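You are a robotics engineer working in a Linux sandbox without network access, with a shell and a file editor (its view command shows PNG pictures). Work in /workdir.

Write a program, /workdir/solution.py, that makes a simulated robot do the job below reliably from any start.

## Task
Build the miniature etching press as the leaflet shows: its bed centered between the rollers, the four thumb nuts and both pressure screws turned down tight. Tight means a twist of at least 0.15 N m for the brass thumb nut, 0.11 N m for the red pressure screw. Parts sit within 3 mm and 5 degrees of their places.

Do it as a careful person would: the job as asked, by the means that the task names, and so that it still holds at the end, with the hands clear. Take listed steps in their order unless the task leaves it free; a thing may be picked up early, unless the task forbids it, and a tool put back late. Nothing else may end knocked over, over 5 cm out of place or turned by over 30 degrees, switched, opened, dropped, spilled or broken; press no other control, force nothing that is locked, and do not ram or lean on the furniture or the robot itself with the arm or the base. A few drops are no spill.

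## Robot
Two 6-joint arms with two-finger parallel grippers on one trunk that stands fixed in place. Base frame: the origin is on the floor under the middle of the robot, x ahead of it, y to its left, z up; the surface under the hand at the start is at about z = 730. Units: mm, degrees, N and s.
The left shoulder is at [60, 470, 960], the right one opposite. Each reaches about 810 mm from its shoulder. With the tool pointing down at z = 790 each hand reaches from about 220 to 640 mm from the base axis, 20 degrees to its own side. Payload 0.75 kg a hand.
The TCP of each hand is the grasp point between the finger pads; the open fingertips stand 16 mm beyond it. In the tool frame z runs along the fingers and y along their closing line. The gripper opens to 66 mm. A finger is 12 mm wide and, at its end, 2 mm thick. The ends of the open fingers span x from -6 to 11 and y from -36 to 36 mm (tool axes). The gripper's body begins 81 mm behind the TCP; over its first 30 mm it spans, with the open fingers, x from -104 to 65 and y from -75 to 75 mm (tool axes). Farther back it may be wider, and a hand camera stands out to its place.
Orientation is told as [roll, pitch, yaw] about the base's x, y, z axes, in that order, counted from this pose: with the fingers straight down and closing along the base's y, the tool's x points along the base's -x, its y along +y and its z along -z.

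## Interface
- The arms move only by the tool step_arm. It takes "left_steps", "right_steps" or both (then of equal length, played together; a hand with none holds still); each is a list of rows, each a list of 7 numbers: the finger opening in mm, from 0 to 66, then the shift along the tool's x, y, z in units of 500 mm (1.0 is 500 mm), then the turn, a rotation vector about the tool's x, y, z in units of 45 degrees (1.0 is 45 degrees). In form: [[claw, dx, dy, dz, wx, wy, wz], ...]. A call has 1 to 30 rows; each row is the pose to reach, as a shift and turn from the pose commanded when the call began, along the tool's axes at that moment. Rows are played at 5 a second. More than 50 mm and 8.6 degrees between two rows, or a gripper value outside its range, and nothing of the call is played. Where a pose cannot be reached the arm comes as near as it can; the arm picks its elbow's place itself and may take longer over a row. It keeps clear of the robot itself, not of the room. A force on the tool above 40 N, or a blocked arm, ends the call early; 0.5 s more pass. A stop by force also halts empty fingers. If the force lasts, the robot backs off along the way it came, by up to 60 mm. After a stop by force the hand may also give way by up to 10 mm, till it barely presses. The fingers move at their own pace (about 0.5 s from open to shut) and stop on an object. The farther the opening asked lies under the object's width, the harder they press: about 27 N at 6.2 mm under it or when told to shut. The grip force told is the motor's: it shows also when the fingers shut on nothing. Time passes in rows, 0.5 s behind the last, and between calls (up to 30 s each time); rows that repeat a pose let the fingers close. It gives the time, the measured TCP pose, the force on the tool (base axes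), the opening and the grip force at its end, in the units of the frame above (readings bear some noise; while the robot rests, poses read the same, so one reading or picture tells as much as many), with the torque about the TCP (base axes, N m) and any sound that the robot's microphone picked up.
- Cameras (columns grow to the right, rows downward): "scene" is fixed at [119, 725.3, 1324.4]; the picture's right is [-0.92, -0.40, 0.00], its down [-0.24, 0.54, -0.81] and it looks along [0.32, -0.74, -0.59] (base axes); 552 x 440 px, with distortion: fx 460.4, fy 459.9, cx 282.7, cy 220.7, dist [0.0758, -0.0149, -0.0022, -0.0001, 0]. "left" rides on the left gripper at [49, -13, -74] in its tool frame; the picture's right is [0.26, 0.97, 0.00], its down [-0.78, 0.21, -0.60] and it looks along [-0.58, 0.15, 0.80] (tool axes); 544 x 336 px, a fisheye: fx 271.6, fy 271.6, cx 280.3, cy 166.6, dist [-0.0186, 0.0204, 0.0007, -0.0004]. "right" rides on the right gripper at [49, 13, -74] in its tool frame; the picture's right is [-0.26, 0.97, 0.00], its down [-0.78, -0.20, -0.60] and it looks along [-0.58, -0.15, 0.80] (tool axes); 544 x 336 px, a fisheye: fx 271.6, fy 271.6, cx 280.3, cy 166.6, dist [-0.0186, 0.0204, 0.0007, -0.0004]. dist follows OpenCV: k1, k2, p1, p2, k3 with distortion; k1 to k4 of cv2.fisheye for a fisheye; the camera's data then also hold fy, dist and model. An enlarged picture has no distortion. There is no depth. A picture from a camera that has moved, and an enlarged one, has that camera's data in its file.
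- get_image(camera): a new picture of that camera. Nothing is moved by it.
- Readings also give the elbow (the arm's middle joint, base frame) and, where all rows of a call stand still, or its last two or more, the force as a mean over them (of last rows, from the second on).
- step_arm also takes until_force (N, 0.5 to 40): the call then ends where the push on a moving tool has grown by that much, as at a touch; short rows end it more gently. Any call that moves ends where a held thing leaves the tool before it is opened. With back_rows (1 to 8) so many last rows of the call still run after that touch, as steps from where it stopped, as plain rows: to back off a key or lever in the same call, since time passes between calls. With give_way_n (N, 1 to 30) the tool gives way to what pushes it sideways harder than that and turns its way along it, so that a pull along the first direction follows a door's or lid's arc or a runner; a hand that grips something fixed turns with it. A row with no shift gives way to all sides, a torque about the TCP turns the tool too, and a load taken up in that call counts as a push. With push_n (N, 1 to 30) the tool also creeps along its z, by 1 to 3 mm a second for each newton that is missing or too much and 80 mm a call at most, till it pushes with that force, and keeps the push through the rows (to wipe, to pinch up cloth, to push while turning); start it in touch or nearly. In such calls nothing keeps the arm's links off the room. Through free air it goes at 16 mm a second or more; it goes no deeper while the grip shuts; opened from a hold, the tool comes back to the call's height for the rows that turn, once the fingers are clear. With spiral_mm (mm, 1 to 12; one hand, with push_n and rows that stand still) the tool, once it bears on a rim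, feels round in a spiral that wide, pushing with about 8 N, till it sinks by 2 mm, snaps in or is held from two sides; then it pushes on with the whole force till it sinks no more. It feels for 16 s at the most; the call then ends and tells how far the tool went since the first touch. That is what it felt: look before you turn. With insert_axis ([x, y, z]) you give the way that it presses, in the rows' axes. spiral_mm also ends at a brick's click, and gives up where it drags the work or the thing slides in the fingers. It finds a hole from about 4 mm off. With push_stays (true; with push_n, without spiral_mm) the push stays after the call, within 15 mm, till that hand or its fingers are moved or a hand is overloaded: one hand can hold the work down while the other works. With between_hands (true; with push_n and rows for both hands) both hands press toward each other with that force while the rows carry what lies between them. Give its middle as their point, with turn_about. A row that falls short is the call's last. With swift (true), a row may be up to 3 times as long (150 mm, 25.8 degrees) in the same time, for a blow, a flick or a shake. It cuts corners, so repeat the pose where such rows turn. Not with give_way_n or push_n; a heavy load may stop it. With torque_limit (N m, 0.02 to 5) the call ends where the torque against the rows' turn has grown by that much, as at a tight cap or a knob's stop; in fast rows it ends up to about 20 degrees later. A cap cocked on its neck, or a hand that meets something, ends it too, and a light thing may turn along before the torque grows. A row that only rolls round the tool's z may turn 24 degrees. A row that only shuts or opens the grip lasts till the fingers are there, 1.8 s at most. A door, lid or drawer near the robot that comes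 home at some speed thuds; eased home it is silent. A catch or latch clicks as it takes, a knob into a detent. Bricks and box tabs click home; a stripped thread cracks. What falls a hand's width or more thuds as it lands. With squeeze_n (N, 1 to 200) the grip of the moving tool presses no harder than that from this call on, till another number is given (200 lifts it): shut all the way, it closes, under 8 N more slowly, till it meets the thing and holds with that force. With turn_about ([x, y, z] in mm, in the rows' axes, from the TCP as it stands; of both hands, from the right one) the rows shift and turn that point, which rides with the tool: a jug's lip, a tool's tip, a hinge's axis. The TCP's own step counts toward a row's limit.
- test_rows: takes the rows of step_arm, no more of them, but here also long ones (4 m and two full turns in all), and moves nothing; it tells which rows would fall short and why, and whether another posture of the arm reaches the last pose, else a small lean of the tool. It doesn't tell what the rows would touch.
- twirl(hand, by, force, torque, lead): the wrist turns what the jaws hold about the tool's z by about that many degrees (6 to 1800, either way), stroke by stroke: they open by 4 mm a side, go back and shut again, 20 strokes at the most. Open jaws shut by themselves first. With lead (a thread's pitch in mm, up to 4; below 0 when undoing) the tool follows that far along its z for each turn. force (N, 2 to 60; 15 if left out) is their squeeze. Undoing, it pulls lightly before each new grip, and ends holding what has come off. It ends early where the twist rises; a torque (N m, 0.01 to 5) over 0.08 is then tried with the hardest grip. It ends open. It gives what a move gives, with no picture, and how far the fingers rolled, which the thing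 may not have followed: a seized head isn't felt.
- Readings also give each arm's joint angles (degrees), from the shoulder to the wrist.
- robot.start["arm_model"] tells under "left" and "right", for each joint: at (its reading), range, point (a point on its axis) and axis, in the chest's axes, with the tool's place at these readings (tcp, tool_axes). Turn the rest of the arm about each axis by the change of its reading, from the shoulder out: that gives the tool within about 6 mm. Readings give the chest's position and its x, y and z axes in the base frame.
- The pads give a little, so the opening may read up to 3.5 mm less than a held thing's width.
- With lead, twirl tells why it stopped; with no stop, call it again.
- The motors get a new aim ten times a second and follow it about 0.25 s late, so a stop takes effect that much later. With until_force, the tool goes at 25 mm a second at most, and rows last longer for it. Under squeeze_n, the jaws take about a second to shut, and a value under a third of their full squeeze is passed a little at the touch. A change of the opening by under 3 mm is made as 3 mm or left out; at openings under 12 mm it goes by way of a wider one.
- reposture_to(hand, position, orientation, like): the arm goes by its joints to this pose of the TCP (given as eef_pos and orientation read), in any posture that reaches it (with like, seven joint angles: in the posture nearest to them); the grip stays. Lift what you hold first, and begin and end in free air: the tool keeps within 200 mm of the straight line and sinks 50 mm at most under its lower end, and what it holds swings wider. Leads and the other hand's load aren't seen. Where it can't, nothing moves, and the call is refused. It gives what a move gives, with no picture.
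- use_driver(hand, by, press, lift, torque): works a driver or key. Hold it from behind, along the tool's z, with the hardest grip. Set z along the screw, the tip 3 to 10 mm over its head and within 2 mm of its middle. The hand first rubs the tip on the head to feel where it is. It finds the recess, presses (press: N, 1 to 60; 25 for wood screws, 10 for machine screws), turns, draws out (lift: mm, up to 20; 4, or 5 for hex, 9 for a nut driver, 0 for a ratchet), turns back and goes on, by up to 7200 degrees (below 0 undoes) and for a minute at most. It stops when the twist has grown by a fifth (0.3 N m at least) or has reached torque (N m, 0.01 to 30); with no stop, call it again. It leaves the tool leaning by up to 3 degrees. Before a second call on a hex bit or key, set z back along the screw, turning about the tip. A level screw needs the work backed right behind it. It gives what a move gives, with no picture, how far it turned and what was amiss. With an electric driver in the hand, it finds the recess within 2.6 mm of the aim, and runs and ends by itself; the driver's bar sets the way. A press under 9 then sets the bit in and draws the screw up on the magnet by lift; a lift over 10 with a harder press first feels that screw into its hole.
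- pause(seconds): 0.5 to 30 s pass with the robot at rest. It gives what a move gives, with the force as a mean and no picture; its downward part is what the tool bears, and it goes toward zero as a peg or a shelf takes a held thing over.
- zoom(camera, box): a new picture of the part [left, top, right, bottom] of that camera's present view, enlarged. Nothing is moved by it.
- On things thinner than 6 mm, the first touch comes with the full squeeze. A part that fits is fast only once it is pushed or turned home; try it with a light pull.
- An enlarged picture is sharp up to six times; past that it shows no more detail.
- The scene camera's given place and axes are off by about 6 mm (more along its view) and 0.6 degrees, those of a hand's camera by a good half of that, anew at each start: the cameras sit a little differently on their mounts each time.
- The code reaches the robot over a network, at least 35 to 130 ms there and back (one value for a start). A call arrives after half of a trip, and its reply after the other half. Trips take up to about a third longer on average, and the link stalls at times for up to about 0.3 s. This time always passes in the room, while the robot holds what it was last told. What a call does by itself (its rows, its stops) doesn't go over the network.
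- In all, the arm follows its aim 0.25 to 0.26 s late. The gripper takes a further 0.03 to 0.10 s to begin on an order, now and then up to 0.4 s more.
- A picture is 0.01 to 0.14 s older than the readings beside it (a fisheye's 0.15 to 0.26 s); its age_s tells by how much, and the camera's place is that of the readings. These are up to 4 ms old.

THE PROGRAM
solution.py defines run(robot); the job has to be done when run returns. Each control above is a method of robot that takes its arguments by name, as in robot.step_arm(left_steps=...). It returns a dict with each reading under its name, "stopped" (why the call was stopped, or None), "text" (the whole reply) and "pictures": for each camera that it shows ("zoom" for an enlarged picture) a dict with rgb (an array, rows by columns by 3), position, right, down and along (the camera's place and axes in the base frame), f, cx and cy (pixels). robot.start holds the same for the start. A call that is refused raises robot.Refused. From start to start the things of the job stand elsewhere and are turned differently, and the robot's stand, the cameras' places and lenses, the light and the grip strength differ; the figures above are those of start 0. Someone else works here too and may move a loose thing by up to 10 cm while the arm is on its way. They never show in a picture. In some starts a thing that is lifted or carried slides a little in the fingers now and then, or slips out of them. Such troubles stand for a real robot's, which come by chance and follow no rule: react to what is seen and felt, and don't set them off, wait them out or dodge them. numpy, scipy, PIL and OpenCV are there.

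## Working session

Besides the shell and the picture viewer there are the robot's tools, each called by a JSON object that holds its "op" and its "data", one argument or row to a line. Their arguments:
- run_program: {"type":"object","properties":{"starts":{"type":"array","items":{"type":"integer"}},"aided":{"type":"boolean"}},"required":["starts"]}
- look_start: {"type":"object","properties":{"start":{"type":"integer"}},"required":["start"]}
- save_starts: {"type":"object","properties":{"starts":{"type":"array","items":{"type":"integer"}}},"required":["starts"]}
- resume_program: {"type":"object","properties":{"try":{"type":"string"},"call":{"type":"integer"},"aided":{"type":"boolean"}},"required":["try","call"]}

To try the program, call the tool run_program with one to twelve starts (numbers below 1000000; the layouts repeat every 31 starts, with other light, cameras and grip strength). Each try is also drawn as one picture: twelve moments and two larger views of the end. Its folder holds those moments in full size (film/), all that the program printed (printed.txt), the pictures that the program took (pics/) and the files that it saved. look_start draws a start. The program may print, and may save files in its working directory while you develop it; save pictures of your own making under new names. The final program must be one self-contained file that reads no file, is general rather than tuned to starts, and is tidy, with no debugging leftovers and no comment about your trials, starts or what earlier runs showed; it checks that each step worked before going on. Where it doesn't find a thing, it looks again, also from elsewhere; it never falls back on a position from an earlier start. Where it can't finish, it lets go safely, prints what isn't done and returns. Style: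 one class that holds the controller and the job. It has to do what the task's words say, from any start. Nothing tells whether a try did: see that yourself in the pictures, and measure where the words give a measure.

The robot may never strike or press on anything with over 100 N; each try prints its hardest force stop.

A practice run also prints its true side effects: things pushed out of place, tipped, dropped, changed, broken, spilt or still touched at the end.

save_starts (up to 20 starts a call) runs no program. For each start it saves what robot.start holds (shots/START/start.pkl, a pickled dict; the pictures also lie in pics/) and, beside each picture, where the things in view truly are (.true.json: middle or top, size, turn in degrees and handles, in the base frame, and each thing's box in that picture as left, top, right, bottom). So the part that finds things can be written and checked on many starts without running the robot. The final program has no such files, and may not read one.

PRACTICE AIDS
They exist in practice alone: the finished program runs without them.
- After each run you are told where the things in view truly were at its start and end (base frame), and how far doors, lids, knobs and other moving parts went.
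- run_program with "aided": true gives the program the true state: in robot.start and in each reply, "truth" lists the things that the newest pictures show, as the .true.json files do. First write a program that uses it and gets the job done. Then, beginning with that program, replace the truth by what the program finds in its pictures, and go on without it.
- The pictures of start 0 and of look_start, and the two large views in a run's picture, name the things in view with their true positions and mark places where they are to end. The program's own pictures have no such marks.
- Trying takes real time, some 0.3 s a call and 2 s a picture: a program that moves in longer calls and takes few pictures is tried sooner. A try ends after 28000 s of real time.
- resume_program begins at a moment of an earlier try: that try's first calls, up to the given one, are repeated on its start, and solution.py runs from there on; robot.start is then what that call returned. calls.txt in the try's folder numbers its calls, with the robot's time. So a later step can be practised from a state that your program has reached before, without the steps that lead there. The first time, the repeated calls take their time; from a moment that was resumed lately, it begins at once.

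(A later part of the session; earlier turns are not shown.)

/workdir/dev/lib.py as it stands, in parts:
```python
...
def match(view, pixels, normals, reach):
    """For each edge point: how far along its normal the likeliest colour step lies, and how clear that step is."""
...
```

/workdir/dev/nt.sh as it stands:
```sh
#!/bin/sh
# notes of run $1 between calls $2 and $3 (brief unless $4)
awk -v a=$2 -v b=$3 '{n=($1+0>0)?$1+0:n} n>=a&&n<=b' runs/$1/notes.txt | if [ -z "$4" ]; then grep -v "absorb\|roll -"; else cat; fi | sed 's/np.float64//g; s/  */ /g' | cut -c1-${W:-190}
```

```bash
cd /workdir; W=175 dev/nt.sh 052_start158 775 885 | grep -v "hop err\|see thumb\|held thumb" | head -80; grep -c JUMP runs/052_*/notes.txt | tr '\n' ' '
```

```text
776 see_seated True s0.68 thumb nut [-29.79 41.17 104.77] tilt 0.7
777 roll 298 op 14 () 0.08 t 1085 tip [-30.49 39.73 97.77] left 2 F [-1.1, 0.7, -0.2] Mz 0.17 w 18.6 13.1 
779 see_seated True s0.72 thumb nut [-30.07 40.64 103.92] tilt 0.8
780 roll 298 op 14 () 0.08 t 1094 tip [-31.07 38.2 97.22] left 1 F [-0.3, 1.4, -0.9] Mz 0.13 w 18.6 12.8 
782 see_seated True s0.71 thumb nut [-31.21 39.23 103.47] tilt 0.5
783 roll 299 op 14 () 0.08 t 1104 tip [-31.68 39.29 97.49] left 2 F [-1.7, -1.3, 0.0] Mz 0.15 w 18.4 12.3 
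785 see_seated True s0.71 thumb nut [-31.13 39.53 102.14] tilt 0.6
786 roll 299 op 14 () 0.08 t 1113 tip [-31.48 38.9 96.7 ] left 1 F [-1.0, 2.5, 0.7] Mz 0.09 w 18.6 12.1 
788 see_seated True s0.75 thumb nut [-31.44 39.76 101.26] tilt 0.6
789 roll 299 op 14 () 0.08 t 1122 tip [-31.6 39.19 96.7 ] left 1 F [0.5, 3.0, 0.0] Mz 0.16 w 18.4 11.8 
791 see_seated True s0.70 thumb nut [-31.79 39.35 100.59] tilt 0.5
793 rise 40 [-1.09 0.05 41.11]
799 see frame s0.79 n243 t0.97 b0.00 [-2.4 1.13 -3.63 0.48 0.22 1.31]
800 see_seated True s0.77 thumb nut [-30.24 41.94 100.75] tilt 0.2
803 see frame s0.75 n255 t0.95 b0.00 [ 1.25 -0.41 -0.29 -0.49 -0.35 0.37]
804 see_seated True s0.71 thumb nut [-29.77 41.89 100.55] tilt 0.4
806 see frame s0.78 n251 t0.96 b0.00 [-0.02 -0.28 0.02 -0.37 -0.34 -0.01]
807 see_seated True s0.73 thumb nut [-29.5 41.84 100.88] tilt 0.8
809 see frame s0.75 n251 t0.94 b0.00 [ 0.41 -0.45 -0.57 -0.3 -0.29 0.08]
810 see_seated True s0.72 thumb nut [-28.97 40.9 102.17] tilt 0.8
811 sink 10.9 short -0.7 moved [ -0.51 1.37 -11.6 ] F [1.8, -0.5, 3.0]
812 roll 144 op 14 () 0.08 t 1157 tip [-29.68 41.89 98.94] left 1 F [1.6, -3.3, 5.6] Mz 0.17 w 18.6 12.1 
814 see_seated True s0.71 thumb nut [-29.44 40.9 100.88] tilt 0.5
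815 roll 298 op 14 () 0.08 t 1167 tip [-21.96 46.58 95.45] left 42 F [0.4, -0.9, -3.0] Mz 0.21 w 14.4 1.4 stopped in row 13 (left hand): the held thing left the tool; the comm
817 rise 40 [-0.97 -0.21 45.24]
821 NOT SEEN frame s0.43 n272 t0.62 b0.00 [-15.3 -10.73 -3.52 -0.6 -0.2 -3.18]
821 see frame s0.76 n262 t0.87 b0.00 [-11.55 -5.27 -0.41 0.14 -0.46 0.62]
822 see_seated True s0.71 thumb nut [-29.15 41.9 101.26] tilt 0.4
825 see frame s0.87 n214 t0.94 b0.00 [ 1.53 0.19 0.3 0.18 -0.06 0.03]
826 see_seated True s0.71 thumb nut [-29.24 41.84 100.28] tilt 0.7
828 see frame s0.88 n206 t0.95 b0.00 [0.35 0.34 0.07 0.15 0.03 0.02]
829 see_seated True s0.70 thumb nut [-29.16 41.86 100.36] tilt 0.8
831 see frame s0.86 n203 t0.95 b0.00 [ 0.01 -0.26 -0.08 0.02 0.05 -0. ]
832 see_seated True s0.71 thumb nut [-29.21 41.85 100.32] tilt 0.7
834 sink 11.2 short -1.4 moved [ 0.23 -0.32 -12.68] F [0.5, 0.5, 2.2]
835 roll 152 op 14 () 0.08 t 1192 tip [-29.21 42.11 96.77] left 149 F [-1.5, 1.9, -1.7] Mz -0.15 w 19.2 13.8 stopped in row 2 (left hand): the torque grew by the amount asked;
837 see_seated True s0.70 thumb nut [-29.27 41.44 100.48] tilt 0.4
838 roll 6 op 33 (4,) t 1196 tip [-29.82 42.2 96.8 ] left 295 F [-2.9, 4.6, -0.3] Mz 0.07 w 33.0 0.1 
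839 roll 6 op 33 (4,) t 1197 tip [-28.86 41.46 96.78] left 289 F [0.0, -0.7, -0.1] Mz 0.15 w 33.0 0.0 
840 roll 6 op 33 (4,) t 1198 tip [-28.33 41.15 96.76] left 283 F [1.2, -3.0, -0.1] Mz 0.06 w 33.0 0.1 
841 roll 6 op 0 (4,) t 1200 tip [-28.91 41.35 96.77] left 277 F [-1.1, 2.1, -0.7] Mz 0.22 w 18.8 21.4 
842 roll 6 op 0 (4,) t 1201 tip [-28.84 41.47 96.77] left 271 F [-1.3, 1.3, 0.2] Mz 0.15 w 18.4 22.3 
843 roll 6 op 0 (4,) t 1202 tip [-28.77 41.72 96.76] left 266 F [0.6, -1.9, 0.1] Mz 0.26 w 18.4 21.7 
844 roll 6 op 0 (4,) t 1203 tip [-29.04 40.99 96.77] left 260 F [-1.2, -0.2, -0.5] Mz 0.3 w 18.4 22.4 
845 roll 6 op 0 (4,) t 1205 tip [-29.62 40.18 97. ] left 253 F [0.3, -2.9, 0.1] Mz 0.29 w 18.6 22.2 
846 roll 6 op 0 (4,) t 1206 tip [-30.59 39.79 96.81] left 247 F [-1.4, 0.2, 0.0] Mz 0.11 w 18.6 22.0 
847 roll 6 op 0 (4,) t 1207 tip [-31.8 39.53 96.82] left 241 F [-3.5, 3.6, 1.0] Mz 0.16 w 18.4 21.8 
848 roll 6 op 0 (4,) t 1208 tip [-32.7 39.12 96.95] left 235 F [-2.6, 0.6, -1.4] Mz 0.21 w 18.0 21.6 
849 tighten True thumb nut 0 idle [0.07 0.15 0.06] [0.13 0.06 0.17 0.21 0.2 0.02 0.07 0.12]
850 rise 40 [ 0.75 -0.52 46.14]
851 see frame s0.90 n190 t0.92 b0.00 [-0.61 -1.11 1.48 -0.03 0.14 -0.25]
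852 see_seated True s0.75 thumb nut [-30.25 42.06 99.31] tilt 0.4
852 seated 1 thumb nut [-0.25 0.06 0.21] 0.4 TRUE [-30.5 42.6 97. ]
852 ==== MARK screw_on thumb nut t 1211.3
852 -- take right thumb nut [ 373.15 -435.65 737. ] cost 0.0 tilt 0 t 1211.3
866 sink 11.2 short -1.6 moved [ -1.04 -0.33 -12.83] F [-5.8, 0.6, 2.4]
868 rise 40 [ 2.03 -0.35 39.88]
869 -- insert right thumb nut [ 30. -42. 99.1] t 1234.7
874 see frame s0.77 n265 t0.95 b0.00 [ 0.81 -2.83 -0.73 0.22 -0.57 0.81]
877 see frame s0.80 n218 t0.98 b0.00 [ 1.14 1.15 -0.41 1.09 0.07 -0.03]
881 see frame s0.77 n211 t0.99 b0.00 [-0.32 -0.11 -0.26 0.58 0.53 0.04]
runs/052_start155/notes.txt:0 runs/052_start158/notes.txt:0 runs/052_start164/notes.txt:1 runs/052_start174/notes.txt:0 runs/052_start22/notes.txt:1 runs/052_start45/notes.txt:0 runs/052_start49/notes.txt:0 runs/052_start51/notes.txt:0 runs/052_start52/notes.txt:0 runs/052_start53/notes.txt:0 runs/052_start54/notes.txt:0 runs/052_start84/notes.txt:0 
```

```bash
cd /workdir; cat > /tmp/t.py <<'E'
import glob,re,numpy as np
for f in sorted(glob.glob('/workdir/runs/052_*/notes.txt')):
    arm='?';out=[]
    for l in open(f):
        m=re.match(r'\d+ (absorb|JUMP) (\w+)',l)
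        if m: arm=m[2][0]
        if ' tighten ' in l:
            t=np.array(l.split('[')[2].strip(' ]\n').split(),float); out.append('%s%s%s%.2f'%(arm,l.split()[4][0],'' if 'True' in l else '!',np.sort(t)[-2]))
    print(f.split('/')[-2][4:],*out)
E
python3 /tmp/t.py; W=175 dev/nt.sh 052_start164 728 745 | grep "roll\|JUMP\|frame"; W=175 dev/nt.sh 052_start174 878 890 | grep "roll\|JUMP\|frame";  W=175 dev/nt.sh 052_start164 915 935 | cut -c1-150; grep -B3 -A1 "no room" runs/052_start{53,84,54}/notes.txt | grep -v absorb | cut -c15-150
```

```text
start155 rn0.27 rn0.29 rn0.23 rn0.21 rs0.19 ls0.17
start158 ln0.23 ln0.20 rn0.23 rn0.29 rs0.21 ls0.17
start164 ln0.28 ln0.21 rn0.25 rn0.30 rs0.23 ls0.23
start174 ln0.22 ln0.27 rn0.23 rn!0.17 rn0.23 rs0.22 rs0.18
start22 ln0.18 ln0.27 ln0.28 rn0.25 rs0.23 ls0.21
start45 ln0.31 rn!0.18 rn0.22 rn0.29 rn0.26 rs0.25 ls0.32
start49 ln0.28 rn0.23 rn0.28 rn0.26 rs0.23 ls0.22
start51 rn0.33 rn0.24 rn0.27 rn0.30 rs0.25 rs0.23
start52 ln0.30 rn0.31 rn0.23 rn0.23 rs0.18 rs0.19
start53 ln0.29 ln0.25 rn0.30 rn0.27 rs0.18 ls0.22
start54 ln0.26 rn0.27 rn0.24 rn0.20 rs0.26 ls0.19
start84 ln0.36 ln0.27 rn0.32 rn0.28 rs0.21 ls0.17
728 roll 6 op 0 (4,) t 1050 tip [-32.22 39.91 98.65] left 277 F [0.4, -2.4, 0.0] Mz 0.1 w 18.2 33.4 
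729 roll 6 op 0 (4,) t 1051 tip [-32.21 40.25 98.61] left 271 F [-0.5, 1.4, 0.0] Mz 0.21 w 18.2 33.1 
730 roll 6 op 0 (4,) t 1052 tip [-32.44 40.12 98.65] left 265 F [0.5, -2.0, -0.5] Mz 0.3 w 18.2 32.6 
731 roll 6 op 0 (4,) t 1054 tip [-33.19 39.65 98.57] left 259 F [0.2, -2.2, -0.5] Mz 0.32 w 18.2 32.7 
732 roll 6 op 0 (4,) t 1055 tip [-37.13 37.7 99.19] left 253 F [-3.7, 3.2, 1.1] Mz 0.08 w 15.7 33.3 
733 roll 6 op 0 (4,) t 1056 tip [-38.43 37.24 99.23] left 247 F [-4.8, 3.7, 0.4] Mz 0.1 w 14.8 33.2 
734 roll 6 op 0 (4,) t 1058 tip [-43.63 35.91 99.62] left 241 F [-0.9, 2.0, -0.9] Mz 0.0 w 0.0 23.0 stopped in row 3 (left hand): the held thing left the tool; the commanded p
735 roll 6 op 0 (4,) t 1059 tip [-44.04 36.47 99.7 ] left 235 F [-2.2, 3.6, -0.4] Mz 0.08 w 0.0 23.1 
736 roll 6 op 0 (4,) t 1060 tip [-44.15 36.27 99.6 ] left 229 F [-1.0, 1.0, 0.3] Mz 0.04 w 0.0 22.9 
739 see frame s0.85 n215 t0.89 b0.00 [-1.67 1.01 1.77 0.12 -0.15 0.65]
878 roll 6 op 0 (4,) t 1290 tip [-29.37 -43.68 100.01] left 278 F [3.3, 3.7, 3.0] Mz 0.3 w 18.4 26.9 
879 roll 6 op 0 (4,) t 1292 tip [-28.53 -43.93 99.81] left 271 F [-0.3, -1.1, -0.5] Mz 0.28 w 18.6 26.6 
880 roll 6 op 0 (4,) t 1293 tip [-27.28 -44.11 99.62] left 265 F [1.4, 0.8, -0.7] Mz 0.06 w 18.6 26.7 
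881 roll 6 op 0 (4,) t 1294 tip [-26.34 -44.65 100.12] left 259 F [1.4, 0.6, 0.5] Mz 0.16 w 18.2 27.1 
882 roll 6 op 0 (4,) t 1295 tip [-25.69 -45.22 100.02] left 253 F [2.7, 0.7, 0.6] Mz 0.17 w 17.8 27.3 
883 roll 6 op 0 (4,) t 1296 tip [-24.74 -45.76 100.12] left 247 F [2.8, 1.2, 0.1] Mz 0.3 w 17.8 26.9 
884 roll 6 op 0 (4,) t 1298 tip [-18.76 -49.17 100.93] left 241 F [1.1, 1.1, -0.1] Mz 0.04 w 0.0 21.2 stopped in row 3 (right hand): the held thing left the tool; the commande
885 roll 6 op 0 (4,) t 1299 tip [-18.75 -49.07 100.93] left 235 F [0.3, -0.8, 0.2] Mz 0.07 w 0.0 21.5 
915 see_seated True s0.60 pressure screw [ 0.19 -41.65 101.98] tilt 2.0
916 roll 6 op 39 (4,) t 1421 tip [ -0.99 -41.85 113.51] left 296 F [-1.0, -2.3, -0.5] Mz 0.11 w 38.6 0.1 
917 roll 6 op 39 (4,) t 1422 tip [ -0.6 -41.36 113.53] left 289 F [0.1, 0.3, 0.4] Mz 0.06 w 38.6 0.1 
918 roll 6 op 39 (4,) t 1423 tip [ -0.28 -41. 113.41] left 283 F [1.2, 1.4, 0.3] Mz 0.07 w 38.6 0.0 
919 roll 6 op 21 (4,) t 1425 tip [ -0.97 -41.74 113.32] left 278 F [1.0, 2.1, -0.5] Mz 0.31 w 24.6 19.1 
920 roll 6 op 21 (4,) t 1426 tip [ -0.94 -41.76 113.3 ] left 272 F [-0.1, 1.4, 0.3] Mz 0.31 w 24.6 19.0 
921 roll 6 op 21 (4,) t 1427 tip [ -0.5 -41.74 113.27] left 266 F [0.4, -0.1, -0.4] Mz 0.28 w 24.6 19.1 
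922 tighten True pressure screw 21.1 idle [0.11 0.06 0.07] [0.23 0.23 0.2 ]
923 rise 40 [-1.26 1.11 45.38]
924 see frame s0.82 n133 t0.98 b0.00 [-0.81 -0.98 -0.79 -0.63 -0.35 -0.2 ]
925 see_seated True s0.67 pressure screw [ 0.01 -42.25 101.47] tilt 2.1
925 seated 1 pressure screw [ 0.01 -0.25 0.47] 2.1 TRUE [ -1.7 -42. 100. ]
925 ==== MARK screw_on pressure screw t 1430.4
928 see pressure screw s0.62 n177 t0.68 b0.05 [-1.76 1.44 0.44 -0.9 -0.28 -0.08]
929 see roller rest s0.73 n364 t1.00 b0.00 [ 5.1 -0.46 -0.23 1. 0.06 -1.42]
930 see screw block s0.97 n219 t1.00 b0.00 [ 0.23 -7.67 2.21 0.88 -0.45 -0.18]
930 !!!! FAILED RuntimeError('the pressure screw is out of reach') t 1436.0 ['screw_on', 'fetch', 'relay']
933 rise 4 [-0.22 0.25 5.3 ]
933 -- take right pressure screw [ 516.19 -175.41 737.5 ] cost 9.4 tilt 33 t 1440.9
53/notes.txt-473 hop err [ 3.6  -2.36  2.1 ] [ 0.11 -1.04 -0.12] droop [-0.22  0.16  0.16  0.1   0.03 -0.19]
53/notes.txt-474 see upper bearing s0.79 n641 t0.90 b0.01 [-0.34  0.27 -0.79  0.03  0.71  0.33]
53/notes.txt:474 !!!! FAILED RuntimeError('there is no room for the fingers') t 666.1 ['lay', 'fetch', 'take', 'take', 'grip', 'close_in
53/notes.txt-476 rise 122 [ -0.1   -0.05 122.47]

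84/notes.txt-442 hop err [ 3.92 -2.1   2.75] [ 0.19 -1.12 -0.04] droop [-0.36  0.    0.21  0.28  0.06 -0.57]
84/notes.txt-443 see upper bearing s0.80 n673 t0.83 b0.00 [-0.05  0.39  0.12 -0.37  0.72 -0.34]
84/notes.txt:443 !!!! FAILED RuntimeError('there is no room for the fingers') t 620.3 ['lay', 'fetch', 'take', 'take', 'grip', 'close_in
84/notes.txt-445 rise 123 [  1.33   0.53 123.27]

84/notes.txt-612 see frame s0.87 n201 t0.85 b0.00 [-0.7   0.24 -1.51  0.22  0.35  0.19]
84/notes.txt:612 !!!! FAILED RuntimeError('there is no room for the fingers') t 844.4 ['screw_on', 'fetch', 'take', 'take', 'grip', 'clo
84/notes.txt-615 rise 76 [ 0.05  0.63 76.34]

54/notes.txt-217 -- take right thumb nut [262.63 -80.91 737.  ] cost 0.0 tilt 0 t 261.4
54/notes.txt-221 see thumb nut s0.85 n211 t1.00 b0.00 [ 0.2  -2.5  -1.08 -0.02  0.37  2.67]
54/notes.txt:222 !!!! FAILED RuntimeError('there is no room for the fingers') t 266.9 ['place_frame', 'bring_frame', 'relay', 'take', 't
54/notes.txt-225 rise 72 [-0.3   0.91 73.33]
```

```bash
cd /workdir; wc -l src/*; cat build.sh
```

```text
   130 src/a_geo.py
   309 src/b_shape.py
   207 src/c_vis.py
   187 src/d_core.py
   396 src/e_look.py
   532 src/f_plan.py
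   169 src/g_job.py
  1930 total
#!/bin/sh
cd /workdir; cat src/[a-z]_*.py > dev/lib.py
if [ -n "$1" ]; then cat dev/lib.py dev/harness.py dev/$1.py > solution.py; else cp dev/lib.py solution.py; fi
python3 -m py_compile solution.py
```

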